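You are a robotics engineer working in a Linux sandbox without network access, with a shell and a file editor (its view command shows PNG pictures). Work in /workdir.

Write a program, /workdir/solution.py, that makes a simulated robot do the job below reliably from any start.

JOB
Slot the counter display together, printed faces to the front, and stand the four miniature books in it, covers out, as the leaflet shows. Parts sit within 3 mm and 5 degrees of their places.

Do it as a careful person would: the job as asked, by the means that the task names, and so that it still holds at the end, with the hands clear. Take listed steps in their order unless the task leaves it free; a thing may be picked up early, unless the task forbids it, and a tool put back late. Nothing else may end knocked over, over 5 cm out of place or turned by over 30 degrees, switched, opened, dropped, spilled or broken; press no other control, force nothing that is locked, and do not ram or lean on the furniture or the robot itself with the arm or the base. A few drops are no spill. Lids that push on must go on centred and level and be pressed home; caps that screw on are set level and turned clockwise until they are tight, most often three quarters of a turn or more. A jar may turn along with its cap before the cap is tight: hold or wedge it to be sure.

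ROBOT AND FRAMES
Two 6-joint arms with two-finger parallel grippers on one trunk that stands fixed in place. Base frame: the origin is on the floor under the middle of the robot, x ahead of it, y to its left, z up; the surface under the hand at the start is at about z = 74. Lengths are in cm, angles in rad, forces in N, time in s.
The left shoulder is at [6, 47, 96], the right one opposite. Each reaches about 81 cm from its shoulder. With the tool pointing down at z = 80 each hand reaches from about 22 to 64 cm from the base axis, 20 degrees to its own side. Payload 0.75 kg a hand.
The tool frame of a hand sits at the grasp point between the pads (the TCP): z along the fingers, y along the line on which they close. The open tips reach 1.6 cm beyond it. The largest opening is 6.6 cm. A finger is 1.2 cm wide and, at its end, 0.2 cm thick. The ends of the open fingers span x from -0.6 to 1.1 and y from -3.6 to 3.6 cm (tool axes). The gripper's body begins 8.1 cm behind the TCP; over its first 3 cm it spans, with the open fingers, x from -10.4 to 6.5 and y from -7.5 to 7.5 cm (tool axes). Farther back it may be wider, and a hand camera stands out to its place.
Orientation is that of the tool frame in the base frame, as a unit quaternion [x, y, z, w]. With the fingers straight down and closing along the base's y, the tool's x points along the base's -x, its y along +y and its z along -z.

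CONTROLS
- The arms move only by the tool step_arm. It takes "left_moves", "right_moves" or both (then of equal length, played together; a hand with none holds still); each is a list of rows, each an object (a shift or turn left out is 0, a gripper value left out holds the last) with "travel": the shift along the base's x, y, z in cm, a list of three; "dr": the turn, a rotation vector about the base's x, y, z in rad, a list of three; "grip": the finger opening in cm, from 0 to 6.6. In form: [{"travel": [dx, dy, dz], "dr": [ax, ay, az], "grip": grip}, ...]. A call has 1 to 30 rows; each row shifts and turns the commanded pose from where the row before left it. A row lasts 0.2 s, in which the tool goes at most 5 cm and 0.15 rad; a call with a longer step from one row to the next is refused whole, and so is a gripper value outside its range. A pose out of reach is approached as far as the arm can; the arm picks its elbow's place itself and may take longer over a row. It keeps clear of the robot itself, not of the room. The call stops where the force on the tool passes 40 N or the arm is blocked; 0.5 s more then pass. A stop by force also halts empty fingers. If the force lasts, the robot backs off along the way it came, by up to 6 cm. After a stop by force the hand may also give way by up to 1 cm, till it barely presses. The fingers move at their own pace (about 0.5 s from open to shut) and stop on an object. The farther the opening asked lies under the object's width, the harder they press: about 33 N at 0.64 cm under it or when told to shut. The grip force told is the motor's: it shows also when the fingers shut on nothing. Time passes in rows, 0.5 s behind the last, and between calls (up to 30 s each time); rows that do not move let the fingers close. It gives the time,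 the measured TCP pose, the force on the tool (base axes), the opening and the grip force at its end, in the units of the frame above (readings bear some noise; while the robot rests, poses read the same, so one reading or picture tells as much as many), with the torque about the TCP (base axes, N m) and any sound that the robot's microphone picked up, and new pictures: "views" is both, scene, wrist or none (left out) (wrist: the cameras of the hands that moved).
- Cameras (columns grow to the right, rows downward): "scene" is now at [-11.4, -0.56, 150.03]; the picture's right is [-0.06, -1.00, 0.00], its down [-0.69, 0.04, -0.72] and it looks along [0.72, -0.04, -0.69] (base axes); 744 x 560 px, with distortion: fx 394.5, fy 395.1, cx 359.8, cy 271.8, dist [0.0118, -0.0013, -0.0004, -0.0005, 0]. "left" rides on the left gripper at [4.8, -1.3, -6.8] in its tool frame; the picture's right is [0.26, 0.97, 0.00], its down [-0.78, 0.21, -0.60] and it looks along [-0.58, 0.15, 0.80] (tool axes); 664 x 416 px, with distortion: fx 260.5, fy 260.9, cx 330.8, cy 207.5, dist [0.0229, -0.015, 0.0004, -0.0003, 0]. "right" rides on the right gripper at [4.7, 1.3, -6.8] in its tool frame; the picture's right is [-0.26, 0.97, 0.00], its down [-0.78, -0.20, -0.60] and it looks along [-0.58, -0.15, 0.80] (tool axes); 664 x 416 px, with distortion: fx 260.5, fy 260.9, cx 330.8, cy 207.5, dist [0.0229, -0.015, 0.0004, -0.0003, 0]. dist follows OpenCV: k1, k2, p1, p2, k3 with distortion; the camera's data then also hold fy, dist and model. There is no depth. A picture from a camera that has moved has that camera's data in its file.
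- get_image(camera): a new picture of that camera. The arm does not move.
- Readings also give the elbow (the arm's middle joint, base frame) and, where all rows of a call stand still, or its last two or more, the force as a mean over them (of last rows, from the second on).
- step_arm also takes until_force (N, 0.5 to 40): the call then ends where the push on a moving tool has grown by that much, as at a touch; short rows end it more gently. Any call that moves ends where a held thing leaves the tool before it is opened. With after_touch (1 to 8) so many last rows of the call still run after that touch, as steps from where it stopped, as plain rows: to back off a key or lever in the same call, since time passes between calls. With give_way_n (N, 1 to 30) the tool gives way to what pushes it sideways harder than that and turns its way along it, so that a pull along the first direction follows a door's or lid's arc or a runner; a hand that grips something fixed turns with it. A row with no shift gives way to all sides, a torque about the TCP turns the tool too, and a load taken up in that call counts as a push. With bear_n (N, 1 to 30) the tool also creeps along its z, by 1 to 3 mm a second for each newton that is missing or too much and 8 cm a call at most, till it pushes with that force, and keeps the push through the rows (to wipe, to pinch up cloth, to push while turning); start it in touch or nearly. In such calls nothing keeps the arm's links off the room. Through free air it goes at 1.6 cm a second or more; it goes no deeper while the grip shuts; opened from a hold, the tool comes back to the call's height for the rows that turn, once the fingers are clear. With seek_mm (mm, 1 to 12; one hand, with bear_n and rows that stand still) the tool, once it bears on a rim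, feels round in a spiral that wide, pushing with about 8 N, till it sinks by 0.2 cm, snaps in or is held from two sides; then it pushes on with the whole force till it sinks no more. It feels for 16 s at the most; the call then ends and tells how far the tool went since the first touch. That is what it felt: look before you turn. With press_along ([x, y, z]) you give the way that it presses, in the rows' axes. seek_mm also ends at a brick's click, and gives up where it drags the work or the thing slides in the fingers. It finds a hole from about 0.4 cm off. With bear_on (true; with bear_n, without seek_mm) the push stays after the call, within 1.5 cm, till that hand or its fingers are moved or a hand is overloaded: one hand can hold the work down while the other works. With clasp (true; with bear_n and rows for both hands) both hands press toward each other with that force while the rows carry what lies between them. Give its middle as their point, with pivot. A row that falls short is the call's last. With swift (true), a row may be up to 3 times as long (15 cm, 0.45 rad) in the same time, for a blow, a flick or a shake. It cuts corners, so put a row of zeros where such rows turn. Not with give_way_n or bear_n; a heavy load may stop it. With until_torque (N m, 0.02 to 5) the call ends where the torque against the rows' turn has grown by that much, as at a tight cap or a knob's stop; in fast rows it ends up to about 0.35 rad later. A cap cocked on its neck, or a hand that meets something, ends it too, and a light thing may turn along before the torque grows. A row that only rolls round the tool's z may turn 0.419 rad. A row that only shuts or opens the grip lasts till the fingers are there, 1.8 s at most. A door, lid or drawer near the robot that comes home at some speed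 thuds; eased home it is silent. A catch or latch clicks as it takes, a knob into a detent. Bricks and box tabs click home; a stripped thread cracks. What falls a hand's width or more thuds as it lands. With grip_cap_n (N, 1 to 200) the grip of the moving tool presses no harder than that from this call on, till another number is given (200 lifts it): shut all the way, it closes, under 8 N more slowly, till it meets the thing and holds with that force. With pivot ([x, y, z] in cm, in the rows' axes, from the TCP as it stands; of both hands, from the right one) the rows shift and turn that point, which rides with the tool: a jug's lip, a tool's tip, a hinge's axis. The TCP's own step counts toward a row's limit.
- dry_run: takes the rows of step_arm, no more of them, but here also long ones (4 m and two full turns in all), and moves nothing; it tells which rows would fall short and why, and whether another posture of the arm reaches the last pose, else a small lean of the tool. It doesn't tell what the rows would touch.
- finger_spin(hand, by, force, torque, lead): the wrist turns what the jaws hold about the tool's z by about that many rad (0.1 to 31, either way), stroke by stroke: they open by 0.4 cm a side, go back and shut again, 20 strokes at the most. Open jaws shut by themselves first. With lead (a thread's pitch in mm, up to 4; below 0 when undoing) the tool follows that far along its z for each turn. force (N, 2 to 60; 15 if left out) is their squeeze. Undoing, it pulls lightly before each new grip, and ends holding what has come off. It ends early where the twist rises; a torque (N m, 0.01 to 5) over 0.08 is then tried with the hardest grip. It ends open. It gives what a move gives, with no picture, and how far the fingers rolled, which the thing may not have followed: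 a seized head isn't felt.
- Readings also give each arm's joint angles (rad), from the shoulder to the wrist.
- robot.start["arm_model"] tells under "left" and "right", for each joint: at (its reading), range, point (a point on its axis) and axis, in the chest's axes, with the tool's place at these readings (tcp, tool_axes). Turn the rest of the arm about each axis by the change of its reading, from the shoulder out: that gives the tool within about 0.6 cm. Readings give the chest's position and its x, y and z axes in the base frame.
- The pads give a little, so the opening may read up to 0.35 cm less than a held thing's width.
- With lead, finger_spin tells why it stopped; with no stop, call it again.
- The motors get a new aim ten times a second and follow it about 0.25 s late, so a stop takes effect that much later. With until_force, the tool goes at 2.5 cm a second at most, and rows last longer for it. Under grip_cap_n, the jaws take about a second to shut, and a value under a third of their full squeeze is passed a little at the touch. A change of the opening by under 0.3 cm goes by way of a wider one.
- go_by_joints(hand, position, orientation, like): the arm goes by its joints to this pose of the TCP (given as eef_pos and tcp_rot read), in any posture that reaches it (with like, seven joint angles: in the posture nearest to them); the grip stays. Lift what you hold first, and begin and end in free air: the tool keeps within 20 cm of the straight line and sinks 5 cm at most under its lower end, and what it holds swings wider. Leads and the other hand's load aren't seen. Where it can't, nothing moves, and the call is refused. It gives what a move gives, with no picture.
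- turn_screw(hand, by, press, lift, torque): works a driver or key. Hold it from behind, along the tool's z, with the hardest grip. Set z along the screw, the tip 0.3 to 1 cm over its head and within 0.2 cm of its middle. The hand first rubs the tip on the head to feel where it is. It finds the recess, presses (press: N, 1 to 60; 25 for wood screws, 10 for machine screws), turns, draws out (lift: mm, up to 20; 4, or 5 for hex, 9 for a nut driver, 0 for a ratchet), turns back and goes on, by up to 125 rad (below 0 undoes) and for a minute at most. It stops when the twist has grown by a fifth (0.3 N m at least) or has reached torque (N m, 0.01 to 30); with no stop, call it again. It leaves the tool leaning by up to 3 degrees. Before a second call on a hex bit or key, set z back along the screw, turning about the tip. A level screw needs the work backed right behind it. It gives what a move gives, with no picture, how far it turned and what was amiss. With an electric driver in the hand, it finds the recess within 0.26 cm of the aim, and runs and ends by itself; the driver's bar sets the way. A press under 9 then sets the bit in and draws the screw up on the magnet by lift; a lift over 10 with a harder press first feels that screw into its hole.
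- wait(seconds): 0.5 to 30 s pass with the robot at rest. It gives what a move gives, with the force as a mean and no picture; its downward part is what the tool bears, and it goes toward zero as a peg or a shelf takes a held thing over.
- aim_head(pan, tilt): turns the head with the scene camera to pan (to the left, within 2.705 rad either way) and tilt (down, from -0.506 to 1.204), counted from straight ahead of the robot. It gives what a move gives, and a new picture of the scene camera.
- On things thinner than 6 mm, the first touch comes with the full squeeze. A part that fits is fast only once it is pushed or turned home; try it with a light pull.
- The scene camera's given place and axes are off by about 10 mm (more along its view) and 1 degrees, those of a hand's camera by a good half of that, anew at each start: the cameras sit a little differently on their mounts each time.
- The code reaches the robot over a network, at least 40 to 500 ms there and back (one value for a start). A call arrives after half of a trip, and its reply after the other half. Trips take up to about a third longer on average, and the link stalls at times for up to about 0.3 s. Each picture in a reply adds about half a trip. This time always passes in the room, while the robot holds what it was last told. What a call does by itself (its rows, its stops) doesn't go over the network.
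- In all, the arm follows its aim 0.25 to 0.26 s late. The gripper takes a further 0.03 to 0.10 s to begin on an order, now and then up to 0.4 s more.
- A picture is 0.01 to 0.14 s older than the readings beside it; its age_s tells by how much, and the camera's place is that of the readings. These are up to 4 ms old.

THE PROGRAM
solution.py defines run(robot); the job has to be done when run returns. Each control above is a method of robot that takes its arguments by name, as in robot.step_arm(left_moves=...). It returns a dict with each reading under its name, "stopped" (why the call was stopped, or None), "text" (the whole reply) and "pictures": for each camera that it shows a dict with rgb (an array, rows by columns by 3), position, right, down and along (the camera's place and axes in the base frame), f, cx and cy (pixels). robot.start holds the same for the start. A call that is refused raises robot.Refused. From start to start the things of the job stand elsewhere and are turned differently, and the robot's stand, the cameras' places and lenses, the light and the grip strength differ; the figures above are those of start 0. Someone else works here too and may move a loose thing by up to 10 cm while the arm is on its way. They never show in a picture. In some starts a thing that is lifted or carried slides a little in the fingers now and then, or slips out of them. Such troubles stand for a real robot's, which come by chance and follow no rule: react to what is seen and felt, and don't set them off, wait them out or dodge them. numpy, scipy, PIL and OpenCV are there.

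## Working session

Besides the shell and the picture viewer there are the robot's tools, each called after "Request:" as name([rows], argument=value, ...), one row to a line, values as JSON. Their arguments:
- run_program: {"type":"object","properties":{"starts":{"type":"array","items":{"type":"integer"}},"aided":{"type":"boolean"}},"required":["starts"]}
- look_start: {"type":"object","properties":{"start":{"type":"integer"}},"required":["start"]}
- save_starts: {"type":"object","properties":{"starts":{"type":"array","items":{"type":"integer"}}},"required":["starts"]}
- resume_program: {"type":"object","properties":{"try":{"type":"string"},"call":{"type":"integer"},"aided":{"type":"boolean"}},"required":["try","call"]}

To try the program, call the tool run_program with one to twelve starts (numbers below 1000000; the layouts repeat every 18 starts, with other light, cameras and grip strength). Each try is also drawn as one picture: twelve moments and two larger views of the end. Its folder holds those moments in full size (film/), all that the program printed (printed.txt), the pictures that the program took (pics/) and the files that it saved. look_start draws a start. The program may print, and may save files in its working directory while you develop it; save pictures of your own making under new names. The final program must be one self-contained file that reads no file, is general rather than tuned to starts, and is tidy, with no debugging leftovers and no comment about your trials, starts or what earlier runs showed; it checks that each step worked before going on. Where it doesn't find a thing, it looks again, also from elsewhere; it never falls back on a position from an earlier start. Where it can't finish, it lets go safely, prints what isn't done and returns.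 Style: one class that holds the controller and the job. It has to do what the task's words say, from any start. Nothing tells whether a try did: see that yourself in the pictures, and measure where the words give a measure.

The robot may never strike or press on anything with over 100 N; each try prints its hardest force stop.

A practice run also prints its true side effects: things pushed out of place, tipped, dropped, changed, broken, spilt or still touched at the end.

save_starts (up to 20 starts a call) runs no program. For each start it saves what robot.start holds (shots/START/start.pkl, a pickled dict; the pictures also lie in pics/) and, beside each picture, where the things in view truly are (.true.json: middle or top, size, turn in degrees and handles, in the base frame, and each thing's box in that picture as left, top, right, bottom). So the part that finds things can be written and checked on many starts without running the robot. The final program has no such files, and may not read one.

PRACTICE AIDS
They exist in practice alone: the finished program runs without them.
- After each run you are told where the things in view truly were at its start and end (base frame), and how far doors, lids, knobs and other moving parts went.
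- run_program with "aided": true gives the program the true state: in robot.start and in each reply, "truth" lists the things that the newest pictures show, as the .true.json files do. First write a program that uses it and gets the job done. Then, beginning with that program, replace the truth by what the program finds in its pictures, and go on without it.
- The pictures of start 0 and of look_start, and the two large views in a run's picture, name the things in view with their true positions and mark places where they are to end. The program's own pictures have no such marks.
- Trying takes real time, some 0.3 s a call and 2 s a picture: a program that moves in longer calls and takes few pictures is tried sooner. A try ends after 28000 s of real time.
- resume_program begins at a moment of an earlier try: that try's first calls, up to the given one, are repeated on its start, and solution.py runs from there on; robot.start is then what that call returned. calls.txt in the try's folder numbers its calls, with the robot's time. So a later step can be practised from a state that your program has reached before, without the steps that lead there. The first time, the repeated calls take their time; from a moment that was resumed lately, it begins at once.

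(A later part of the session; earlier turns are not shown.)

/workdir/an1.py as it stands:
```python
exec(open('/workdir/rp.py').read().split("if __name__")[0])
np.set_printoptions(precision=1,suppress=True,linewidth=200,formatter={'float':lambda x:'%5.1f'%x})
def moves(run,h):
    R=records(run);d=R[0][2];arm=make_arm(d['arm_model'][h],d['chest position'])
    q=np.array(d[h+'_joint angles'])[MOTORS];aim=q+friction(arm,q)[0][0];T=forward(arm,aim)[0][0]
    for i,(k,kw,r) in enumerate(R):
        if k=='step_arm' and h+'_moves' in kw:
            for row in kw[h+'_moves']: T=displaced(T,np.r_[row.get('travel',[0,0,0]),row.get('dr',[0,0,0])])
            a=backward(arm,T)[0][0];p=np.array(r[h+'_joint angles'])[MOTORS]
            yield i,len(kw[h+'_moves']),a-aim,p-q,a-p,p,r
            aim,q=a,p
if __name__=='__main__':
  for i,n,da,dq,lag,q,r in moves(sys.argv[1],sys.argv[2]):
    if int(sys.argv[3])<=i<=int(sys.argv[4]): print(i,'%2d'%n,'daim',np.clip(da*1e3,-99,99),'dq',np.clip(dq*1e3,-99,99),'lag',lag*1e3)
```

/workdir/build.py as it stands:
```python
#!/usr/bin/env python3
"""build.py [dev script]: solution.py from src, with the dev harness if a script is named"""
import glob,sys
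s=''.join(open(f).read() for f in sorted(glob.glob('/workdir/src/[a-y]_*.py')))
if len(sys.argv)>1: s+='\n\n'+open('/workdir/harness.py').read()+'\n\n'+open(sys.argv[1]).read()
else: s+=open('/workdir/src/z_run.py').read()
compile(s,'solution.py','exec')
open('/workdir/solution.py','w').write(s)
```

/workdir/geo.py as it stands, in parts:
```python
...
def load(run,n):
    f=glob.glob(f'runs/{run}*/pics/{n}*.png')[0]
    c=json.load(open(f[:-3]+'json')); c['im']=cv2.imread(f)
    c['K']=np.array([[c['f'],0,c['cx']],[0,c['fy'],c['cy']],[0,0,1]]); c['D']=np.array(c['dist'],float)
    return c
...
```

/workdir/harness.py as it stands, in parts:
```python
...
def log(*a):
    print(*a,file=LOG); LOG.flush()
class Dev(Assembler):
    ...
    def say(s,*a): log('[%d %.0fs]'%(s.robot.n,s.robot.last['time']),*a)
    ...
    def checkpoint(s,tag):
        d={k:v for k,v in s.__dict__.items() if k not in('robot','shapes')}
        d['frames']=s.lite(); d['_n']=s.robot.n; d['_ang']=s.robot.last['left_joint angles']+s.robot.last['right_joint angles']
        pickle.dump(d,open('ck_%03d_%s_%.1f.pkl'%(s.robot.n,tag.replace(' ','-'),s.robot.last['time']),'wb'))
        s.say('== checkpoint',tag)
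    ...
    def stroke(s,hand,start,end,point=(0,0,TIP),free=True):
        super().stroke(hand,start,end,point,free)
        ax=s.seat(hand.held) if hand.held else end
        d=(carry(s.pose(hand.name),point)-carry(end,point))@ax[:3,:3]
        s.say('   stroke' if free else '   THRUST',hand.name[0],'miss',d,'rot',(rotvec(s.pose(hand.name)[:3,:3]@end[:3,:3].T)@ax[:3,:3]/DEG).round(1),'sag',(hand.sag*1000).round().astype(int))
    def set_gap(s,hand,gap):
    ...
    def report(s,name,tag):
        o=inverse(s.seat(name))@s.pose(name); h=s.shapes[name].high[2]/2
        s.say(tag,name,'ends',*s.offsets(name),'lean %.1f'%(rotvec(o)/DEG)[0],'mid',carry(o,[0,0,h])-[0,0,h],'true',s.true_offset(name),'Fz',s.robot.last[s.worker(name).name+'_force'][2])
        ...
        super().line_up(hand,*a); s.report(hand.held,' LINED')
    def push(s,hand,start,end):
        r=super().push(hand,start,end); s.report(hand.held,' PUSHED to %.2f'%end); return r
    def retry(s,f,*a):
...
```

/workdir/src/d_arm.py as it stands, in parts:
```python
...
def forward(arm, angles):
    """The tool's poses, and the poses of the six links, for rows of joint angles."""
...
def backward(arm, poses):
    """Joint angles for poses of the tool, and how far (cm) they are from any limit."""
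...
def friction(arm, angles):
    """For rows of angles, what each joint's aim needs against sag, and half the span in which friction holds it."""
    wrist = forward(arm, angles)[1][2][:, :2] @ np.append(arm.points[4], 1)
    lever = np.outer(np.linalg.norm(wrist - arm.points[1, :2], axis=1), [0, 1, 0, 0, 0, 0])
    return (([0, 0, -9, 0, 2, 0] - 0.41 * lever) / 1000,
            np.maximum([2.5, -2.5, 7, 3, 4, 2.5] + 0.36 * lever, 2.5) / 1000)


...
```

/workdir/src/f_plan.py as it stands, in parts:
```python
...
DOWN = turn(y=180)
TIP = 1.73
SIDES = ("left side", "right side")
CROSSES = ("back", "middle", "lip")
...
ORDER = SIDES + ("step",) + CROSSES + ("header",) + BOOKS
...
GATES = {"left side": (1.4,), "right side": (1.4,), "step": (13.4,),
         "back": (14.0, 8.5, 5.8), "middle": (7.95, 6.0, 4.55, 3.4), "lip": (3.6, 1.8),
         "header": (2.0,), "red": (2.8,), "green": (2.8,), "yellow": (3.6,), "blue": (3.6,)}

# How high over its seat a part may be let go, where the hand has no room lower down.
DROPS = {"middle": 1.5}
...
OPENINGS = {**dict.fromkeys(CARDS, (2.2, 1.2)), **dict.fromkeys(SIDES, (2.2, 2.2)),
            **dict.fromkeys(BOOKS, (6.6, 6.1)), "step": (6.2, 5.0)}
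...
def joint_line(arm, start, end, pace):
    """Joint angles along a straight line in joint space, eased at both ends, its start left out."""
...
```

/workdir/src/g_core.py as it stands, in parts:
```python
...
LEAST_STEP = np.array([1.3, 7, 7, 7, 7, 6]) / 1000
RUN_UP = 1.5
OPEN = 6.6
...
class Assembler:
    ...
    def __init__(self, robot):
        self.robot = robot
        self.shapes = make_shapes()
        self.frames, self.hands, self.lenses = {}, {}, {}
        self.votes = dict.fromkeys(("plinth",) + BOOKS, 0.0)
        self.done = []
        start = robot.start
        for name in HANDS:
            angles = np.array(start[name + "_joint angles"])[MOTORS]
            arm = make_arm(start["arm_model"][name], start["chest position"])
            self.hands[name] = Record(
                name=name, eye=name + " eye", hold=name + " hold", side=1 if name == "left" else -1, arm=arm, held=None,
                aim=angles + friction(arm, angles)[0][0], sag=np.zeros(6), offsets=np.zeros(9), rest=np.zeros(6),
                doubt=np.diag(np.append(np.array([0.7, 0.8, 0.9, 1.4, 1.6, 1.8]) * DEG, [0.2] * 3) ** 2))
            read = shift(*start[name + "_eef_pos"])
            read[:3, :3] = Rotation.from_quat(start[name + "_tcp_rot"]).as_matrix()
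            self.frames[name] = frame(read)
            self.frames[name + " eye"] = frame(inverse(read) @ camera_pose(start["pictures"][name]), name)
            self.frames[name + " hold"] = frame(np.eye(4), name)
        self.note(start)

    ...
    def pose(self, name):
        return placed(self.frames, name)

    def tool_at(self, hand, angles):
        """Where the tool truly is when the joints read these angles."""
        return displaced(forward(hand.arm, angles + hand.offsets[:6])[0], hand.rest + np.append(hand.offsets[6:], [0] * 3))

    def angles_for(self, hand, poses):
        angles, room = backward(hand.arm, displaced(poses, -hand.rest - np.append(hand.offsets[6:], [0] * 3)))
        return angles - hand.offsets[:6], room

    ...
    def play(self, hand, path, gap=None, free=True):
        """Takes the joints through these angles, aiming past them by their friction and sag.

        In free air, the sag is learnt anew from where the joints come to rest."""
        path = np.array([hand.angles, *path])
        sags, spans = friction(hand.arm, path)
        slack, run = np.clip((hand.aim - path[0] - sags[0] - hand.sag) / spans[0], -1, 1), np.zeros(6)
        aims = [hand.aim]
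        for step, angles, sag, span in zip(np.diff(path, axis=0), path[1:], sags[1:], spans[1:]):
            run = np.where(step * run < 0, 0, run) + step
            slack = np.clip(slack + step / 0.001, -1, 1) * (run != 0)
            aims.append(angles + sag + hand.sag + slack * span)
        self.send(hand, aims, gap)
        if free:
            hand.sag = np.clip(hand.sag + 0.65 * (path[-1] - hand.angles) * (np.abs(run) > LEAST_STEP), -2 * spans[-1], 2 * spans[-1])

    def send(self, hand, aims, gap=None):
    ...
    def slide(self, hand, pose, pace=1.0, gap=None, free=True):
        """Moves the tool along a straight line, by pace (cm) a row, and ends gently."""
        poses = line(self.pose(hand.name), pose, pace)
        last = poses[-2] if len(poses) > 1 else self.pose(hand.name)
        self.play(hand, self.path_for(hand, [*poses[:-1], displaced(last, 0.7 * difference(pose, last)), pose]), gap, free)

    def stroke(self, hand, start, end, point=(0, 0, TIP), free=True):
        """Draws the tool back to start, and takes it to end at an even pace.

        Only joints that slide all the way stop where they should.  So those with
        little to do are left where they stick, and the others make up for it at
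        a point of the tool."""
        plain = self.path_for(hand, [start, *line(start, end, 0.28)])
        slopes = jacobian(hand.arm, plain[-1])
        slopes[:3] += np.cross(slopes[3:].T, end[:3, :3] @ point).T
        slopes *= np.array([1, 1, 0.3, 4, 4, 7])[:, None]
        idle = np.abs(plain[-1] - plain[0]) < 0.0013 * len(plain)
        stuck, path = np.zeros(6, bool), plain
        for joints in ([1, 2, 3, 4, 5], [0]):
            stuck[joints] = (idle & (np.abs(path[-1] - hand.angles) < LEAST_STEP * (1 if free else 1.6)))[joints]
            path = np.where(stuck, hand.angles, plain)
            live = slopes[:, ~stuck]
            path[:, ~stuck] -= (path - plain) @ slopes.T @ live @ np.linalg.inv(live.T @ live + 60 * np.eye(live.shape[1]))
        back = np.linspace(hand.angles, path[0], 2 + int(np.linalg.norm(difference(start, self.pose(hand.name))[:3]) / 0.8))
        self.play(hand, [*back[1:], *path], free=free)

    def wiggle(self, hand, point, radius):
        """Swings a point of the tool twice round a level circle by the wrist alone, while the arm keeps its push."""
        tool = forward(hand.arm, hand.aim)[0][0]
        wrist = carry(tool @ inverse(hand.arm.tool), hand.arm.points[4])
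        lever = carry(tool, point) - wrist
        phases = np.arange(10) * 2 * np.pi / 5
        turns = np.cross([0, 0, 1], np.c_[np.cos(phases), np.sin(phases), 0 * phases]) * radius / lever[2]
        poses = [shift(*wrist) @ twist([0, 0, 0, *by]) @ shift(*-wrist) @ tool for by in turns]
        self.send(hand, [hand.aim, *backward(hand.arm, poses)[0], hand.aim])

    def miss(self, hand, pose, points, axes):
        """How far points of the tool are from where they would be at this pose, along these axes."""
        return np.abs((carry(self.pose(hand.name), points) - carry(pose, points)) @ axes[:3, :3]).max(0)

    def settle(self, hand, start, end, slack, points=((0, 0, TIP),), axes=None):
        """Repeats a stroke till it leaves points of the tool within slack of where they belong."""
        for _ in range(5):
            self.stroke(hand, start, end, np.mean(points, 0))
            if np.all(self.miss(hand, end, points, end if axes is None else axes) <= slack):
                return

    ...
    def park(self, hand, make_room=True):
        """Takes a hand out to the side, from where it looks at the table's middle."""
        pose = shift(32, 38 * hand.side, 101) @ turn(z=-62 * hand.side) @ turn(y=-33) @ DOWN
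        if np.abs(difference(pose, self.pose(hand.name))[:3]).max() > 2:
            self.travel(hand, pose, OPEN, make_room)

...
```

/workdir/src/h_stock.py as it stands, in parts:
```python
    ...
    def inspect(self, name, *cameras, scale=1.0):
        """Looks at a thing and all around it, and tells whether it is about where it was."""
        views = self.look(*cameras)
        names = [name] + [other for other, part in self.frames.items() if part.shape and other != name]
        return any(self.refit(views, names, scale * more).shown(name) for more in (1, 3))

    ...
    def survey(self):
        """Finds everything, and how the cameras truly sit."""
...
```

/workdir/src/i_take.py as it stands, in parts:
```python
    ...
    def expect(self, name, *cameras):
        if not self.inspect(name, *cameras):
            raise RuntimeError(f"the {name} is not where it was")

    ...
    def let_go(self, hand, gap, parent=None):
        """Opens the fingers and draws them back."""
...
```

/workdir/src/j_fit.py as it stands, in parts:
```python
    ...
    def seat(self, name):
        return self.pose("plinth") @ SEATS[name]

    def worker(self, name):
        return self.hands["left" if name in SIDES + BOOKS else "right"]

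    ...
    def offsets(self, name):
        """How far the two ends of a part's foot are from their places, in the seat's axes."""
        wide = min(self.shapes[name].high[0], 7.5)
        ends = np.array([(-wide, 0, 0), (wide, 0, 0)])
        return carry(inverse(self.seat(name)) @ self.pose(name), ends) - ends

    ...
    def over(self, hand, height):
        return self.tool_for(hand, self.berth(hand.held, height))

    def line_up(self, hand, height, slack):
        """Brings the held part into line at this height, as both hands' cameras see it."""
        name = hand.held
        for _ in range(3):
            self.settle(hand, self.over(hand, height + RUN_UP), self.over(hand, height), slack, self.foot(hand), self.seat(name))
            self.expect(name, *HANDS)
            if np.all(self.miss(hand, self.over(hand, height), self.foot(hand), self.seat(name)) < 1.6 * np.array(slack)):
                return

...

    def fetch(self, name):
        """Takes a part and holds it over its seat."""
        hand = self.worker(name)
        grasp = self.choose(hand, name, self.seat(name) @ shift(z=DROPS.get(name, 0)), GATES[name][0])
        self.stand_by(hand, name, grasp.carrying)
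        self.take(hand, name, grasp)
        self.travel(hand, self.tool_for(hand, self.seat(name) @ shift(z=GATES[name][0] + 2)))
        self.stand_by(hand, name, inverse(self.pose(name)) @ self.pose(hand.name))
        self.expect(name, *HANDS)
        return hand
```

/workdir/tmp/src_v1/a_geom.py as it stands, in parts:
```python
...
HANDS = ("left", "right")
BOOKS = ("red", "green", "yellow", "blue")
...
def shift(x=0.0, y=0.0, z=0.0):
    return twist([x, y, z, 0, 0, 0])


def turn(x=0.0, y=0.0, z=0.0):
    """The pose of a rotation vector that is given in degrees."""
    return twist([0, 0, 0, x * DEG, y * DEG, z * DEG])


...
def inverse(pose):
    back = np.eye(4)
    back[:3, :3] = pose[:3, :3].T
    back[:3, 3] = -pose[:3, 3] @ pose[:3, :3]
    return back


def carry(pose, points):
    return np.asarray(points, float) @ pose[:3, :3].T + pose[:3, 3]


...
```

```bash
cd /workdir; cat > tmp/k.py <<'EOF'
import pickle,glob,numpy as np
np.set_printoptions(precision=1,suppress=True,linewidth=200,formatter={'float':lambda x:'%4.1f'%x})
for f in sorted(glob.glob('/workdir/runs/017*/out.pkl')):
    o=pickle.load(open(f,'rb'))
    for h in('left','right'):
        for n in('direct','e10r1','e10r3','e16r2','e16r4'):
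            e=np.array([x[3] for x in o if x[:2]==(h,n)])*1e3
            print(h[0],n,'mean',e.mean(0)[[0,4,5]],'sd',e.std(0)[[0,4,5]],'others',np.abs(e).max(0)[1:4])
        e=np.array([x[3] for x in o if x[:2]==(h,'j1')])*1e3
        print(h[0],'j1',e[:,1],'others max',np.abs(e).max(0)[[0,2,3,4,5]])
EOF
python3 tmp/k.py
```

```text
l direct mean [-2.5  4.3 -0.2] sd [ 1.3  2.8  1.7] others [ 0.0  9.0  3.0]
l e10r1 mean [-2.8  2.6  0.5] sd [ 1.1  9.1  2.8] others [ 2.0 17.0  2.0]
l e10r3 mean [-2.6  1.2 -1.5] sd [ 1.5  3.1  2.8] others [ 2.0 12.0  5.0]
l e16r2 mean [-3.1  1.4 -1.2] sd [ 1.0  5.4  2.5] others [ 2.0 13.0  3.0]
l e16r4 mean [-5.9 -2.6 -4.8] sd [ 1.7  3.1  2.4] others [ 6.0 14.0  5.0]
l j1 [ 2.0 -5.0 -4.0  6.0 -5.0  2.0  1.0  1.0  5.0  4.0] others max [ 6.0  8.0  4.0 10.0  4.0]
r direct mean [ 1.4 -1.3  3.9] sd [ 2.0  3.8  1.3] others [ 2.0  5.0  3.0]
r e10r1 mean [ 0.6  0.8  4.1] sd [ 1.7  5.7  2.5] others [ 0.0 14.0  4.0]
r e10r3 mean [ 1.1 -2.9  3.2] sd [ 1.6  4.6  4.1] others [ 0.0  9.0  6.0]
r e16r2 mean [ 1.4 -3.4  3.1] sd [ 1.5  5.4  3.7] others [ 2.0  7.0  3.0]
r e16r4 mean [-0.8 -0.9  0.7] sd [ 1.3  5.3  1.7] others [ 2.0 15.0  2.0]
r j1 [-0.0 -5.0  1.0 -1.0  1.0  7.0 -2.0  7.0  7.0 16.0] others max [ 2.0 29.0  5.0 14.0  5.0]
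l direct mean [-2.1  2.6 -1.9] sd [ 1.4  4.7  1.6] others [ 0.0  6.0  2.0]
l e10r1 mean [-3.3  0.3 -4.0] sd [ 1.0  1.7  3.0] others [ 1.0  4.0  4.0]
l e10r3 mean [-2.4  1.3 -1.1] sd [ 1.0  4.0  2.1] others [ 2.0  4.0  2.0]
l e16r2 mean [-0.9 -0.2 -2.5] sd [ 1.0  4.1  2.3] others [ 2.0  5.0  3.0]
l e16r4 mean [-2.6  0.6 -2.7] sd [ 1.8  5.5  3.2] others [ 2.0  9.0  4.0]
l j1 [ 3.0  5.0  8.0  2.0  3.0 -2.0  1.0  1.0  5.0  0.0] others max [ 2.0 10.0  4.0 11.0  2.0]
r direct mean [-2.7  0.5  0.3] sd [ 1.6  2.5  3.1] others [ 1.0  3.0  4.0]
r e10r1 mean [-3.8 -0.0  0.5] sd [ 0.7  4.2  2.4] others [ 1.0  6.0  2.0]
r e10r3 mean [-2.7 -1.1  1.4] sd [ 1.6  5.0  3.2] others [ 2.0  9.0  5.0]
r e16r2 mean [-2.4 -3.3 -1.1] sd [ 1.0  4.2  2.6] others [ 2.0 11.0  2.0]
r e16r4 mean [-2.7 -1.1  1.6] sd [ 1.1  4.8  2.8] others [ 2.0 13.0  2.0]
r j1 [-4.0 -2.0 -2.0  0.0 -7.0 -5.0 -6.0 -3.0  1.0 -7.0] others max [ 2.0  8.0  2.0  9.0  7.0]
```

```bash
cd /workdir; python3 an1.py 017_start1 right 57 82 | cut -c1-150
```

```text
57 23 daim [ 99.0  99.0 -99.0 -99.0  99.0  99.0] dq [ 99.0  99.0 -99.0 -99.0  99.0  99.0] lag [  4.2  -4.1 -29.1  -4.1   3.3   7.6]
58  1 daim [ -8.1 -18.3  10.7   4.6 -12.6   0.3] dq [  0.0   0.0   3.0  -2.0 -12.0   4.0] lag [ -3.9 -22.5 -21.3   2.5   2.7   3.9]
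59  1 daim [  1.7  -0.0   3.0  -2.0  11.5  -7.3] dq [  0.0   0.0   5.0   0.0   4.0   0.0] lag [ -2.2 -22.5 -23.3   0.5  10.1  -3.4]
60  1 daim [  2.5  -0.0   5.0  -0.0  -6.9   0.5] dq [  0.0   0.0  -3.0   0.0   3.0   0.0] lag [  0.3 -22.5 -15.3   0.5   0.2  -2.9]
61  1 daim [ -3.2   0.0  -3.0   0.0  -1.4  -0.6] dq [  0.0   0.0   0.0  -2.0   0.0   0.0] lag [ -2.9 -22.5 -18.3   2.5  -1.2  -3.5]
62  1 daim [ 11.1   0.0   0.0  -2.0   9.8   3.2] dq [  4.0   0.0   0.0   0.0   0.0   0.0] lag [  4.2 -22.5 -18.3   0.5   8.6  -0.3]
63  1 daim [-11.9  -0.0   0.0   0.0  -3.3  -2.6] dq [ -2.0   0.0  -4.0  -3.0   4.0   0.0] lag [ -5.8 -22.5 -14.3   3.5   1.3  -2.9]
64  1 daim [ 12.9   0.0  -4.0  -3.0  -7.5   0.1] dq [  2.0  -2.0   2.0   0.0  -7.0   0.0] lag [  5.2 -20.5 -20.3   0.5   0.7  -2.8]
65  1 daim [ -6.8  -2.0   2.0  -0.0  11.2  13.2] dq [  2.0   0.0   2.0   0.0  10.0  10.0] lag [ -3.6 -22.4 -20.3   0.5   1.9   0.4]
66  3 daim [  4.9  32.8   2.0   0.0  -1.4   3.2] dq [  0.0  16.0   0.0   0.0  -5.0   0.0] lag [  1.3  -5.7 -18.3   0.5   5.5   3.7]
67  3 daim [  0.0 -49.6  -0.0  -0.0  -5.0   0.0] dq [  0.0 -21.0   0.0   0.0  -4.0   0.0] lag [  1.3 -34.2 -18.3   0.5   4.5   3.7]
68  2 daim [ -0.7  11.8   0.0   0.0  -0.8  -2.8] dq [  0.0   0.0   0.0  -4.0 -10.0   2.0] lag [  0.6 -22.4 -18.3   4.5  13.7  -1.1]
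69  2 daim [ -0.2  -0.0   0.0  -4.0  -0.0  -8.0] dq [  0.0   0.0  -4.0  -3.0  14.0  -9.0] lag [  0.4 -22.4 -14.3   3.5  -0.3  -0.0]
70  2 daim [ -3.7   0.0  -4.0  -3.0   3.6   4.1] dq [ -7.0   0.0 -10.0   2.0  -2.0   2.0] lag [  3.7 -22.4  -8.3  -1.5   5.3   2.1]
71  2 daim [  6.9   0.0 -10.0   2.0  -0.4  -0.2] dq [  5.0   0.0  -2.0   0.0   0.0  -5.0] lag [  5.6 -22.4 -16.3   0.5   4.9   6.9]
72  2 daim [ -3.5   0.0  -2.0  -0.0   2.6   0.2] dq [ -2.0   0.0 -14.0  -2.0  11.0   3.0] lag [  4.1 -22.4  -4.3   2.5  -3.4   4.1]
73  2 daim [ -5.6   0.0 -14.0  -2.0   3.3  -5.8] dq [ -5.0   0.0   0.0   0.0 -11.0  -5.0] lag [  3.6 -22.4 -18.3   0.5  10.9   3.3]
74  2 daim [  3.0   0.0  -0.0  -0.0  -9.2   0.8] dq [  2.0   0.0  -5.0   0.0   2.0   2.0] lag [  4.6 -22.4 -13.3   0.5  -0.3   2.1]
75  2 daim [ -0.9   0.0  -5.0  -0.0   2.1   7.4] dq [  1.0   0.0  -7.0   0.0   3.0  10.0] lag [  2.6 -22.4 -11.3   0.5  -1.1  -0.5]
76  3 daim [ -1.3  32.7  -7.0   0.0   1.6   4.2] dq [  2.0  17.0   0.0   0.0  -5.0   0.0] lag [ -0.7  -6.6 -18.3   0.5   5.5   3.7]
77  3 daim [  2.0 -48.5   0.0  -0.0  -5.0   0.0] dq [  0.0 -17.0  -3.0  -2.0  -2.0   2.0] lag [  1.3 -38.1 -15.3   2.5   2.5   1.7]
78  4 daim [  4.1  15.8  -3.0  -2.0   2.3  -6.1] dq [  4.0   0.0   0.0  -3.0  -5.0  -7.0] lag [  1.4 -22.4 -18.3   3.5   9.8   2.6]
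79  4 daim [ -5.5  -0.0   0.0  -3.0   3.0  -0.9] dq [ -7.0   0.0  -9.0   0.0  14.0   0.0] lag [  2.9 -22.4  -9.3   0.5  -1.1   1.7]
80  4 daim [  0.2   0.0  -9.0   0.0   0.4  -2.4] dq [ -2.0   0.0   0.0   1.0 -10.0 -10.0] lag [  5.1 -22.4 -18.3  -0.5   9.2   9.3]
81  4 daim [ -0.4  -0.0   0.0   1.0  -0.2  -2.7] dq [  0.0   0.0  -9.0   0.0   8.0  -2.0] lag [  4.7 -22.4  -9.3   0.5   1.0   8.7]
82  4 daim [  6.6   0.0  -9.0  -0.0   4.3   6.3] dq [  9.0   0.0   4.0   0.0  -7.0  12.0] lag [  2.3 -22.4 -22.3   0.5  12.3   2.9]
```

```bash
cd /workdir; python3 - <<'EOF'
p='src/g_core.py'; s=open(p).read()
s=s.replace('''            hand.sag = np.clip(hand.sag + 0.65 * (path[-1] - hand.angles) * (np.abs(run) > LEAST_STEP), -2 * spans[-1], 2 * spans[-1])
''','''            hand.repeats = hand.repeats + 1 if np.abs(path[-1] - path[0]).max() < 0.1 else 0
            gain = (0.5, 0.8, 0.5, 0.35)[min(hand.repeats, 3)] * (np.abs(run) > LEAST_STEP)
            hand.sag = np.clip(hand.sag + gain * (path[-1] - hand.angles), -3 * spans[-1], 3 * spans[-1])
''').replace("sag=np.zeros(6), offsets","sag=np.zeros(6), repeats=0, offsets")
open(p,'w').write(s)
EOF
cat > d3.py <<'EOF'
def run(robot):
    a=Dev(robot); rng=np.random.default_rng(1); out=[]
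    for h in a.hands.values():
        here=a.pose(h.name); a.slide(h,shift(-2,3*h.side,max(0,104-here[2,3]))@here,2,OPEN); a.park(h)
    for h in a.hands.values():
        T=shift(35,-6*h.side,93)@turn(z=-55*h.side)@turn(y=-20)@DOWN
        foot=carry(inverse(T),T[:3,3]-[0,0,12]); R=turn(z=-61*h.side)[:3,:3]
        a.play(h,joint_line(h.arm,h.angles,a.angles_for(h,shift(z=1.5)@T)[0][0],3))
        P=lambda q: carry(a.tool_at(h,q)[0],foot)
        for k in range(24):
            a.stroke(h,shift(z=1.5)@T,T,foot); q=h.angles.copy(); e=(P(q)-carry(T,foot))@R
            v=k%4; aim=h.aim.copy(); span=friction(h.arm,q)[1][0]
            way=np.sign(a.angles_for(h,T)[0][0]-a.angles_for(h,shift(z=1.5)@T)[0][0])*[0,0,1,0,1,0]
            if v in(1,3): aim=aim-way*span
            d=np.array([0,.016,0,0,0,0])
            a.send(h,[h.aim]+[aim+d*u for u in((.34,.67,1) if v<2 else (1,))])
            p=h.angles; ideal=q.copy(); ideal[1]=p[1]
            out.append((h.name,v,e,(P(p)-P(ideal))@R,p-q))
        a.park(h)
    pickle.dump(out,open('out.pkl','wb'))
EOF
./build.py d3.py
```

```text
(no output)
```

Request:
run_program(starts=[1,7], aided=true)

```text
start 1: the program ran to its end; ended at 231 s after 104 calls; force stops 0; side effects: none; picture: runs/018_start1/film.png
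truly, at the start (base frame, cm): display plinth middle [56.9, 3.0, 75.0], turned 85.0 degrees; side panel middle [57.2, 30.4, 82.5], turned -96.0 degrees; side panel middle [56.5, 23.4, 82.5], turned -96.0 degrees; front lip middle [39.5, -21.4, 76.6], turned -90.0 degrees; middle panel middle [59.3, -21.3, 79.2], turned -90.0 degrees; back panel middle [65.1, -21.2, 83.3], turned -90.0 degrees; card step middle [46.0, -21.4, 77.8], turned -90.0 degrees; header sign middle [53.0, -21.3, 78.8], turned -90.0 degrees; red miniature book middle [46.0, 23.7, 78.9], turned 174.0 degrees; green miniature book middle [40.5, 33.7, 78.9], turned 174.0 degrees; yellow miniature book middle [46.9, 33.0, 78.9], turned 174.0 degrees; blue miniature book middle [39.5, 24.4, 78.9], turned 174.0 degrees; cross panel holder middle [52.5, -21.3, 75.0], turned -90.0 degrees; side panel holder middle [50.9, 27.9, 75.1], turned -96.0 degrees
truly, at the end (base frame, cm): display plinth middle [56.9, 3.0, 75.0], turned 85.0 degrees; side panel middle [57.2, 30.4, 82.5], turned -96.0 degrees; side panel middle [56.5, 23.4, 82.5], turned -96.0 degrees; front lip middle [39.5, -21.4, 76.6], turned -90.0 degrees; middle panel middle [59.3, -21.3, 79.2], turned -90.0 degrees; back panel middle [65.1, -21.2, 83.3], turned -90.0 degrees; card step middle [46.0, -21.4, 77.8], turned -90.0 degrees; header sign middle [53.0, -21.3, 78.8], turned -90.0 degrees; red miniature book middle [46.0, 23.7, 78.9], turned 174.0 degrees; green miniature book middle [40.5, 33.7, 78.9], turned 174.0 degrees; yellow miniature book middle [46.9, 33.0, 78.9], turned 174.0 degrees; blue miniature book middle [39.5, 24.4, 78.9], turned 174.0 degrees; side panel holder middle [50.9, 27.9, 75.1], turned -96.0 degrees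; cross panel holder middle [52.5, -21.3, 75.0], turned -90.0 degrees

start 7: the program ran to its end; ended at 212 s after 104 calls; force stops 0; side effects: none; picture: runs/018_start7/film.png
truly, at the start (base frame, cm): display plinth middle [49.1, -9.2, 75.0], turned -114.0 degrees; side panel middle [47.6, 22.2, 82.5], turned -93.0 degrees; side panel middle [47.3, 15.2, 82.5], turned -93.0 degrees; front lip middle [29.6, -38.8, 76.6], turned -80.0 degrees; middle panel middle [49.0, -35.3, 79.2], turned -80.0 degrees; back panel middle [54.7, -34.3, 83.3], turned -80.0 degrees; card step middle [32.2, -9.2, 77.0], turned -84.0 degrees; header sign middle [42.8, -36.4, 78.8], turned -80.0 degrees; red miniature book middle [36.7, 14.9, 78.9], turned 177.0 degrees; green miniature book middle [30.7, 24.6, 78.9], turned 177.0 degrees; yellow miniature book middle [37.2, 24.3, 78.9], turned 177.0 degrees; blue miniature book middle [30.2, 15.2, 78.9], turned 177.0 degrees; side panel holder middle [41.5, 19.3, 75.1], turned -93.0 degrees; cross panel holder middle [42.3, -36.5, 75.0], turned -80.0 degrees; counter display leaflet middle [72.7, -6.2, 87.3], turned -87.0 degrees
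truly, at the end (base frame, cm): display plinth middle [49.1, -9.2, 75.0], turned -114.0 degrees; side panel middle [47.6, 22.2, 82.5], turned -93.0 degrees; side panel middle [47.3, 15.2, 82.5], turned -93.0 degrees; front lip middle [29.6, -38.8, 76.6], turned -80.0 degrees; middle panel middle [49.0, -35.3, 79.2], turned -80.0 degrees; back panel middle [54.7, -34.3, 83.3], turned -80.0 degrees; card step middle [32.2, -9.2, 77.0], turned -84.0 degrees; header sign middle [42.8, -36.4, 78.8], turned -80.0 degrees; red miniature book middle [36.7, 14.9, 78.9], turned 177.0 degrees; green miniature book middle [30.7, 24.6, 78.9], turned 177.0 degrees; yellow miniature book middle [37.2, 24.3, 78.9], turned 177.0 degrees; blue miniature book middle [30.2, 15.2, 78.9], turned 177.0 degrees; cross panel holder middle [42.3, -36.5, 75.0], turned -80.0 degrees; side panel holder middle [41.5, 19.3, 75.1], turned -93.0 degrees
```

```bash
cd /workdir; cat > tmp/k.py <<'EOF'
import pickle,glob,numpy as np
np.set_printoptions(precision=2,suppress=True,linewidth=200,formatter={'float':lambda x:'%5.2f'%x})
for f in sorted(glob.glob('/workdir/runs/018*/out.pkl')):
    o=pickle.load(open(f,'rb'))
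    for h in('left','right'):
        e=np.array([x[2] for x in o if x[0]==h]); print(h,'stroke first',e[:3,0],'mean',e[3:].mean(0),'sd',e[3:].std(0))
        for v in range(4):
            e=np.array([x[3] for x in o if x[:2]==(h,v)]); d=np.array([x[4] for x in o if x[:2]==(h,v)])
            print('   ',v,'radial',e[:,0],'lat sd %.2f'%np.sqrt((e[:,1]**2).mean()),'j1',(d[:,1]*1e3).round().astype(int))
EOF
python3 tmp/k.py
```

```text
left stroke first [-0.12  0.07  0.07] mean [-0.04 -0.05 -0.23] sd [ 0.11  0.08  0.18]
    0 radial [ 0.03 -0.16 -0.11 -0.15  0.08 -0.23] lat sd 0.06 j1 [13  5 14 21 17 18]
    1 radial [ 0.06  0.15 -0.00 -0.14  0.03 -0.18] lat sd 0.06 j1 [13 12 16 16 10 24]
    2 radial [ 0.05  0.15  0.06  0.00  0.07 -0.11] lat sd 0.03 j1 [16 21 13 16 16 14]
    3 radial [ 0.12  0.08  0.05  0.06  0.12 -0.16] lat sd 0.03 j1 [14 10 17 10 11 17]
right stroke first [ 0.07  0.12 -0.11] mean [-0.09 -0.01 -0.47] sd [ 0.11  0.10  0.17]
    0 radial [-0.04 -0.11 -0.29 -0.19 -0.20 -0.17] lat sd 0.07 j1 [ 9 12 15 16 16 16]
    1 radial [-0.01 -0.22 -0.12  0.22  0.14 -0.01] lat sd 0.09 j1 [ 5 16 16 18 21 11]
    2 radial [-0.03  0.08 -0.05  0.03  0.01 -0.18] lat sd 0.01 j1 [14 17  9 12 17 13]
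    3 radial [-0.17  0.01 -0.09  0.03 -0.00 -0.04] lat sd 0.05 j1 [13 21 19 14 16 20]
left stroke first [ 0.11  0.09 -0.06] mean [-0.09 -0.02 -0.40] sd [ 0.07  0.08  0.10]
    0 radial [-0.05  0.05  0.04 -0.01 -0.11  0.11] lat sd 0.06 j1 [ 2  4 14 17 12 18]
    1 radial [-0.03  0.00  0.27 -0.17 -0.14 -0.18] lat sd 0.03 j1 [ 2 15 11 16 14 17]
    2 radial [ 0.11 -0.05  0.06  0.05  0.04 -0.03] lat sd 0.06 j1 [ 3 16 15 16 12 16]
    3 radial [ 0.13 -0.06 -0.07 -0.06 -0.01  0.03] lat sd 0.04 j1 [ 0 17 16 14 16 19]
right stroke first [ 0.04 -0.02 -0.08] mean [-0.14 -0.07 -0.53] sd [ 0.07  0.07  0.10]
    0 radial [-0.06 -0.03 -0.06  0.00 -0.22 -0.09] lat sd 0.02 j1 [ 7 16 10 14 14 14]
    1 radial [ 0.01  0.12  0.06 -0.04  0.23  0.15] lat sd 0.03 j1 [14 14 13 18 10  7]
    2 radial [-0.00  0.10  0.10  0.10  0.02 -0.07] lat sd 0.01 j1 [12 12 12 15 14 13]
    3 radial [ 0.12 -0.20 -0.01 -0.03  0.03  0.17] lat sd 0.02 j1 [ 8 17  9 16 14 11]
```

```bash
cd /workdir; python3 - <<'EOF'
p='src/g_core.py'; s=open(p).read()
s=s.replace("np.array([1, 1, 0.3, 4, 4, 7])","np.array([1, 1, 0.7, 4, 4, 7])")
s=s.replace('''    def wiggle(self, hand, point, radius):
        """Swings a point of the tool twice round a level circle by the wrist alone, while the arm keeps its push."""
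        tool = forward(hand.arm, hand.aim)[0][0]
''','''    def wiggle(self, hand, point, radius, sink=0.0):
        """Swings a point of the tool twice round a level circle by the wrist alone, while the arm pushes down."""
        tool = shift(z=-sink) @ forward(hand.arm, hand.aim)[0][0]
''').replace('''        self.send(hand, [hand.aim, *backward(hand.arm, poses)[0], hand.aim])''','''        self.send(hand, [hand.aim, *backward(hand.arm, poses + [tool] * 3)[0]])''')
s=s.replace('''    def settle(self, hand, start, end, slack, points=((0, 0, TIP),), axes=None):
        """Repeats a stroke till it leaves points of the tool within slack of where they belong."""
        for _ in range(5):''','''    def settle(self, hand, start, end, slack, points=((0, 0, TIP),), axes=None):
        """Repeats a stroke till it leaves points of the tool within slack of where they belong."""
        for _ in range(4):''')
s=s.replace("        self.play(hand, [*back[1:], *path], free=free)\n","        self.play(hand, [*back[1:], *path, *path[-1:].repeat(0 if free else 2, 0)], free=free)\n")
open(p,'w').write(s)

p='src/j_fit.py'; s=open(p).read()
a=s.index('    def line_up(self'); b=s.index('    def fetch(self')
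s=s[:a]+'''    def height(self, name):
        """How high over its seat the higher end of a part's foot is."""
        return self.offsets(name)[:, 2].max()

    def astray(self, hand):
        """How far the held part's foot is out of line, along and across."""
        level = self.offsets(hand.held)[:, 2].mean()
        return self.miss(hand, self.over(hand, level), self.foot(hand), self.seat(hand.held))[:2]

    def line_up(self, hand, start, height):
        """Brings the held part into line at this height, as both hands' cameras see it."""
        name = hand.held
        slack = np.array(SLACKS[name])
        for _ in range(3):
            self.settle(hand, self.over(hand, start), self.over(hand, height), [*slack, 0.3], self.foot(hand), self.seat(name))
            self.expect(name, *HANDS)
            if np.all(self.astray(hand) < slack + 0.1) and np.ptp(self.offsets(name)[:, 2]) < 0.3:
                return

    def push(self, hand, start, end):
        """Lowers the held part in one stroke, and works it down where it catches on an edge."""
        name, middle = hand.held, self.foot(hand).mean(0)
        self.stroke(hand, self.over(hand, start), self.over(hand, end), middle, free=False)
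        for radius in (0.25, 0.35):
            if self.height(name) > end + 0.25 and np.all(self.astray(hand) < 0.42):
                self.wiggle(hand, middle, radius, 0.2)
        self.expect(name, *HANDS)

    def thread(self, hand):
        """Takes the held part through each of the narrow places over its seat."""
        name, ceiling = hand.held, np.inf
        for gate in GATES[name]:
            for attempt in range(9):
                start = min(gate + 0.45 + RUN_UP, max(ceiling, gate + 1.2))
                if self.height(name) < gate - 0.3:
                    break
                if attempt == 8:
                    raise RuntimeError(f"the {name} does not go in")
                if attempt or gate == GATES[name][0]:
                    self.line_up(hand, start, gate + 0.45)
                else:
                    start = self.height(name)
                self.push(hand, start, gate - 0.6)
            ceiling = gate - 0.4

'''+s[b:]
open(p,'w').write(s)

p='src/f_plan.py'; s=open(p).read()
s=s.replace('''# How high over its seat a part may be let go''','''# How closely each part is lined up before it goes in, along and across.
SLACKS = {**dict.fromkeys(SIDES, (0.13, 0.08)), "step": (0.1, 0.12), **dict.fromkeys(CROSSES, (0.11, 0.09)),
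          "header": (0.15, 0.07), **dict.fromkeys(BOOKS, (0.15, 0.2))}

# How high over its seat a part may be let go''')
open(p,'w').write(s)

p='harness.py'; s=open(p).read()
s=s.replace('''    def push(s,hand,start,end):
        r=''','''    def wiggle(s,hand,*a):
        super().wiggle(hand,*a); s.say('   wiggle',a[1],*s.offsets(hand.held))
    def push(s,hand,start,end):
        r=''').replace(",'sag',(hand.sag*1000).round().astype(int))",")")
open(p,'w').write(s)
EOF
cat > d2.py <<'EOF'
def run(robot):
    a=Dev(robot)
    try:
        if robot.start['time']==0:
            a.survey(); a.retry(a.set_plinth); a.checkpoint('plinth')
        for name in ORDER[:7]:
            if name in a.done: continue
            hand=a.worker(name)
            if not hand.held: a.retry(a.fetch,name); a.report(name,'over')
            a.thread(hand)
            if name=='step':
                a.slide(hand,a.over(hand,2),.6,free=False); a.line_up(hand,2,0.5)
            a.push(hand,2 if name=='step' else a.height(name),DROPS.get(name,-0.1))
            a.let_go(hand,OPENINGS[name][1],'plinth'); a.done.append(name)
            a.inspect(name,*HANDS)
            for n in a.done: a.report(n,'FREE')
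            a.checkpoint(name)
    except Exception as e: log(traceback.format_exc()); print(repr(e))
EOF
./build.py d2.py
```

```text
(no output)
```

Request:
run_program(starts=[6,7,9], aided=true)

```text
start 6: the program ran to its end; ended at 523 s after 237 calls; force stops 0; side effects: none; picture: runs/019_start6/film.png
truly, at the start (base frame, cm): display plinth middle [53.1, -3.4, 75.0], turned -61.0 degrees; side panel middle [51.6, 26.9, 82.5], turned -95.0 degrees; side panel middle [50.9, 19.9, 82.5], turned -95.0 degrees; front lip middle [35.3, -32.1, 76.6], turned -89.0 degrees; middle panel middle [55.1, -31.7, 79.2], turned -89.0 degrees; back panel middle [60.9, -31.6, 83.3], turned -89.0 degrees; card step middle [30.3, -41.4, 77.0], turned 89.0 degrees; header sign middle [48.8, -31.8, 78.8], turned -89.0 degrees; red miniature book middle [40.4, 20.1, 78.9], turned 175.0 degrees; green miniature book middle [34.8, 30.1, 78.9], turned 175.0 degrees; yellow miniature book middle [41.3, 29.4, 78.9], turned 175.0 degrees; blue miniature book middle [35.1, 18.7, 78.9], turned -180.0 degrees; cross panel holder middle [48.3, -31.8, 75.0], turned -89.0 degrees; side panel holder middle [45.3, 24.3, 75.1], turned -95.0 degrees
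truly, at the end (base frame, cm): display plinth middle [36.1, -5.9, 75.0], turned -135.0 degrees; side panel middle [30.8, -11.2, 82.3], turned -135.0 degrees; side panel middle [41.5, -0.6, 82.3], turned -135.0 degrees; front lip middle [35.3, -32.1, 76.6], turned -89.0 degrees; middle panel middle [35.5, -5.4, 80.4], turned -135.0 degrees; back panel middle [38.8, -8.6, 84.5], turned -135.0 degrees; card step middle [37.2, -6.9, 79.0], turned -135.0 degrees; header sign middle [48.8, -31.8, 78.8], turned -89.0 degrees; red miniature book middle [40.4, 20.1, 78.9], turned 175.0 degrees; green miniature book middle [34.8, 30.1, 78.9], turned 175.0 degrees; yellow miniature book middle [41.3, 29.4, 78.9], turned 175.0 degrees; blue miniature book middle [35.1, 18.7, 78.9], turned -180.0 degrees; cross panel holder middle [48.3, -31.8, 75.0], turned -89.0 degrees; side panel holder middle [45.3, 24.3, 75.1], turned -95.0 degrees
RuntimeError('gave up')

start 7: the program ran to its end; ended at 155 s after 72 calls; force stops 0; side effects: none; picture: runs/019_start7/film.png
truly, at the start (base frame, cm): display plinth middle [49.1, -9.2, 75.0], turned -114.0 degrees; side panel middle [47.6, 22.2, 82.5], turned -93.0 degrees; side panel middle [47.3, 15.2, 82.5], turned -93.0 degrees; front lip middle [29.6, -38.8, 76.6], turned -80.0 degrees; middle panel middle [49.0, -35.3, 79.2], turned -80.0 degrees; back panel middle [54.7, -34.3, 83.3], turned -80.0 degrees; card step middle [32.2, -9.2, 77.0], turned -84.0 degrees; header sign middle [42.8, -36.4, 78.8], turned -80.0 degrees; red miniature book middle [36.7, 14.9, 78.9], turned 177.0 degrees; green miniature book middle [30.7, 24.6, 78.9], turned 177.0 degrees; yellow miniature book middle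 [37.2, 24.3, 78.9], turned 177.0 degrees; blue miniature book middle [30.2, 15.2, 78.9], turned 177.0 degrees; side panel holder middle [41.5, 19.3, 75.1], turned -93.0 degrees; cross panel holder middle [42.3, -36.5, 75.0], turned -80.0 degrees; counter display leaflet middle [72.7, -6.2, 87.3], turned -87.0 degrees
truly, at the end (base frame, cm): display plinth middle [36.6, -5.9, 75.0], turned -137.0 degrees; side panel middle [47.6, 22.2, 82.5], turned -93.0 degrees; side panel middle [47.3, 15.2, 82.5], turned -93.0 degrees; front lip middle [29.6, -38.8, 76.6], turned -80.0 degrees; middle panel middle [49.0, -35.3, 79.2], turned -80.0 degrees; back panel middle [54.7, -34.3, 83.3], turned -80.0 degrees; card step middle [36.2, -37.7, 77.8], turned 100.0 degrees; header sign middle [42.8, -36.4, 78.8], turned -80.0 degrees; red miniature book middle [36.7, 14.9, 78.9], turned 177.0 degrees; green miniature book middle [30.7, 24.6, 78.9], turned 177.0 degrees; yellow miniature book middle [37.2, 24.3, 78.9], turned 177.0 degrees; blue miniature book middle [30.2, 15.2, 78.9], turned 177.0 degrees; cross panel holder middle [42.4, -36.5, 75.0], turned -80.0 degrees; side panel holder middle [41.5, 19.3, 75.1], turned -93.0 degrees
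RuntimeError('gave up')

start 9: the program ran to its end; ended at 343 s after 166 calls; force stops 0; side effects: none; picture: runs/019_start9/film.png
truly, at the start (base frame, cm): display plinth middle [48.4, -0.6, 75.0], turned 148.0 degrees; side panel middle [47.6, 27.0, 82.5], turned -95.0 degrees; side panel middle [47.1, 20.0, 82.5], turned -95.0 degrees; front lip middle [28.3, -27.9, 76.6], turned -85.0 degrees; middle panel middle [48.0, -26.2, 79.2], turned -85.0 degrees; back panel middle [53.8, -25.7, 83.3], turned -85.0 degrees; card step middle [34.8, -27.3, 77.8], turned -85.0 degrees; header sign middle [41.8, -26.7, 78.8], turned -85.0 degrees; red miniature book middle [36.5, 20.0, 78.9], turned 175.0 degrees; green miniature book middle [30.8, 29.9, 78.9], turned 175.0 degrees; yellow miniature book middle [37.3, 29.4, 78.9], turned 175.0 degrees; blue miniature book middle [30.1, 20.5, 78.9], turned 175.0 degrees; side panel holder middle [41.4, 24.4, 75.1], turned -95.0 degrees; cross panel holder middle [41.3, -26.8, 75.0], turned -85.0 degrees; counter display leaflet middle [72.4, -3.5, 87.3], turned -91.0 degrees
truly, at the end (base frame, cm): display plinth middle [36.3, -2.3, 75.0], turned -137.0 degrees; side panel middle [30.7, -7.4, 82.3], turned -137.0 degrees; side panel middle [41.9, 2.9, 82.3], turned -137.0 degrees; front lip middle [28.3, -27.9, 76.6], turned -85.0 degrees; middle panel middle [48.0, -26.2, 79.2], turned -85.0 degrees; back panel middle [53.8, -25.7, 83.3], turned -85.0 degrees; card step middle [37.4, -3.5, 79.0], turned 42.0 degrees; header sign middle [41.8, -26.7, 78.8], turned -85.0 degrees; red miniature book middle [36.5, 20.0, 78.9], turned 175.0 degrees; green miniature book middle [30.8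, 29.9, 78.9], turned 175.0 degrees; yellow miniature book middle [37.3, 29.4, 78.9], turned 175.0 degrees; blue miniature book middle [30.1, 20.5, 78.9], turned 175.0 degrees; cross panel holder middle [41.3, -26.8, 75.0], turned -85.0 degrees; side panel holder middle [41.4, 24.4, 75.1], turned -95.0 degrees
RuntimeError('gave up')
```

```bash
cd /workdir; for s in 6 7 9; do echo "#### $s"; W=170 ./lg 019_start$s "checkpoint plinth" | grep -E "PUSHED|TROUBLE|TAKE|Error|wiggle" | sed -e 's/ lean.*true/ true/; s/^\[\([0-9]*\) [0-9]*s\]/\1/; s/ Fz.*//' | tail -32; done
```

```text
#### 6
53 PUSHED to .80 left side ends [-.07 .08 .75] [-.07 .04 .73] true [-.14 0 .8] yaw 0 tilt 0
56 PUSHED to -.10 left side ends [-.07 .05 .01] [-.07 .02 -.03] true [-.14 0 .] yaw 0 tilt 0
62 TAKE right side cost 1.6 tilt 40
84 wiggle .25 [.43 .02 1.08] [.43 -.07 1.29]
86 PUSHED to .80 right side ends [.23 .18 1.49] [.23 .13 1.43] true [.21 .08 1.4] yaw 0 tilt 1
91 wiggle .25 [.17 -.02 .46] [.17 .03 .53]
93 PUSHED to .80 right side ends [-.04 -.03 .63] [-.04 -.05 .48] true [.07 .08 .5] yaw 0 tilt 1
96 PUSHED to -.10 right side ends [.01 -.07 .07] [.01 -.1 .05] true [. 0 .] yaw 0 tilt 0
102 TAKE step cost 1.0 tilt 0
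122 PUSHED to 12.80 step ends [.08 -.07 12.62] [.08 -.04 12.67] true [. -.09 12.7] yaw 0 tilt 0
129 PUSHED to -.10 step ends [.03 -.08 -.] [.03 -.07 -.07] true [-.07 -.02 .] yaw 0 tilt 0
135 TAKE back cost .7 tilt 10
154 PUSHED to 13.40 back ends [.17 -.04 13.48] [.17 .08 13.51] true [.14 .02 13.5] yaw 1 tilt 0
156 wiggle .25 [-.37 -.03 8.4] [-.37 .07 8.21]
158 PUSHED to 7.90 back ends [.02 -.03 8.24] [.02 .06 8.49] true [-.14 .02 8.3] yaw 0 tilt 1
164 wiggle .25 [.4 .07 7.8] [.4 .09 7.76]
166 PUSHED to 7.90 back ends [.09 .07 7.92] [.08 .15 7.67] true [.21 .09 7.8] yaw 0 tilt 1
169 PUSHED to 5.20 back ends [.16 -.05 4.98] [.16 -.06 5.02] true [.07 .09 4.9] yaw 0 tilt 0
172 PUSHED to -.10 back ends [0 .15 -.01] [0 .12 .01] true [-.07 .09 .] yaw 0 tilt 0
178 TAKE middle cost .3 tilt 0
200 PUSHED to 7.35 middle ends [.05 -.11 7.11] [.05 -.08 7.1] true [. -.05 7.1] yaw 0 tilt 1
203 PUSHED to 5.40 middle ends [.12 -.05 5.16] [.12 -.18 5.25] true [.07 .02 5.2] yaw 0 tilt 1
206 PUSHED to 3.95 middle ends [.04 -.01 3.71] [.04 -.14 3.68] true [. -.05 3.8] yaw 0 tilt 1
209 PUSHED to 2.80 middle ends [.05 -.03 2.55] [.05 -.1 2.59] true [. -.05 2.7] yaw 0 tilt 1
212 PUSHED to 1.50 middle ends [.06 .06 1.47] [.06 0 1.44] true [.07 .02 1.5] yaw 0 tilt 0
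218 TAKE lip cost 2.8 tilt 10
222 !! TROUBLE the lip is not where it was
228 TAKE lip cost 103.3 tilt 0
228 !! TROUBLE there is no way to grasp the lip
233 TAKE lip cost 103.5 tilt 0
233 !! TROUBLE there is no way to grasp the lip
RuntimeError: gave up
#### 7
43 TAKE left side cost 1.2 tilt 30
46 !! TROUBLE the left side is not where it was
52 TAKE left side cost 1.2 tilt 30
55 !! TROUBLE the left side is not where it was
61 TAKE left side cost 1.2 tilt 30
67 !! TROUBLE the left side is not where it was
RuntimeError: gave up
#### 9
30 TAKE left side cost .8 tilt 20
51 PUSHED to .80 left side ends [-.04 .02 .71] [-.04 .04 .69] true [-.05 -.07 .6] yaw 0 tilt 0
54 PUSHED to -.10 left side ends [-.03 .04 .05] [-.03 .01 .01] true [-.05 -.07 .] yaw 0 tilt 0
60 TAKE right side cost 1.2 tilt 20
85 wiggle .25 [-.13 .01 .18] [-.13 .07 .08]
87 PUSHED to .80 right side ends [-.07 .07 .33] [-.07 .07 .21] true [-.02 0 .3] yaw 0 tilt 1
90 PUSHED to -.10 right side ends [.01 .13 .] [.01 .07 -.04] true [.05 -.07 .] yaw 0 tilt 0
96 TAKE step cost .5 tilt 0
119 PUSHED to 12.80 step ends [-.01 .17 12.78] [-.02 0 12.75] true [.09 .06 12.8] yaw 179 tilt 0
126 PUSHED to -.10 step ends [-.12 .15 -.] [-.12 .2 -.03] true [.02 -.01 .] yaw 179 tilt 0
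131 TAKE back cost 1.0 tilt 20
137 !! TROUBLE the back is not where it was
143 TAKE back cost 1.0 tilt 20
149 !! TROUBLE the back is not where it was
155 TAKE back cost 1.0 tilt 20
161 !! TROUBLE the back is not where it was
RuntimeError: gave up
```

```bash
cd /workdir; ./lg 019_start6 "TAKE lip" | grep fit | head -4; ./lg 019_start7 "TAKE left side" | grep fit | head -3;  ./lg 019_start9 "TAKE back" | grep fit | head -4
```

```text
[222 483s] fit#53 right+scene lip 172/0.41 left side 29/0.43 right side 31/0.46 moved [. 0 . 0 . .] err [.21 1.16 .06] -2.1 1.0s
[222 483s] fit#54 right+scene lip 175/0.45 left side 29/0.42 right side 31/0.48 moved [. 0 . 0 . .] err [.21 1.16 .06] -2.1 1.2s
[227 496s] fit#55 scene+left+right cross holder 357/0.68 right side 63/0.37 moved [.34 .1 0 .01 0 .18] err [.3 -.45 -.] .2 2.4s
[232 509s] fit#56 scene+left+right cross holder 350/0.68 right side 65/0.39 moved [.03 .01 0 .01 -.01 -.05] err [.31 -.48 -.] .2 2.7s
[46 102s] fit#8 left+scene left side 148/0.49 moved [. 0 . 0 . .] err [-.06 .02 -.03] -.7 .9s
[46 102s] fit#9 left+scene left side 150/0.50 moved [. 0 . 0 . .] err [-.06 .02 -.03] -.7 .8s
[51 111s] fit#10 scene+left+right cross holder 246/0.75 moved [-.03 .14 0 . 0 .14] err [.09 -.27 -.01] .5 1.7s
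[134 272s] fit#29 right+scene back 274/0.57 lip 82/0.45 moved [-.02 -.04 0 -.41 .02 .33] err [.59 .23 .05] .5 1.9s
[137 276s] fit#30 right+scene back 278/0.50 lip 73/0.50 moved [. 0 . 0 . .] err [.59 .23 .05] .5 1.8s
[137 276s] fit#31 right+scene back 278/0.50 lip 73/0.50 moved [. 0 . 0 . .] err [.59 .23 .05] .5 2.0s
[142 287s] fit#32 scene+left+right cross holder 227/0.72 moved [.03 .03 0 0 0 -.23] err [.68 .07 -.02] .2 2.9s
```

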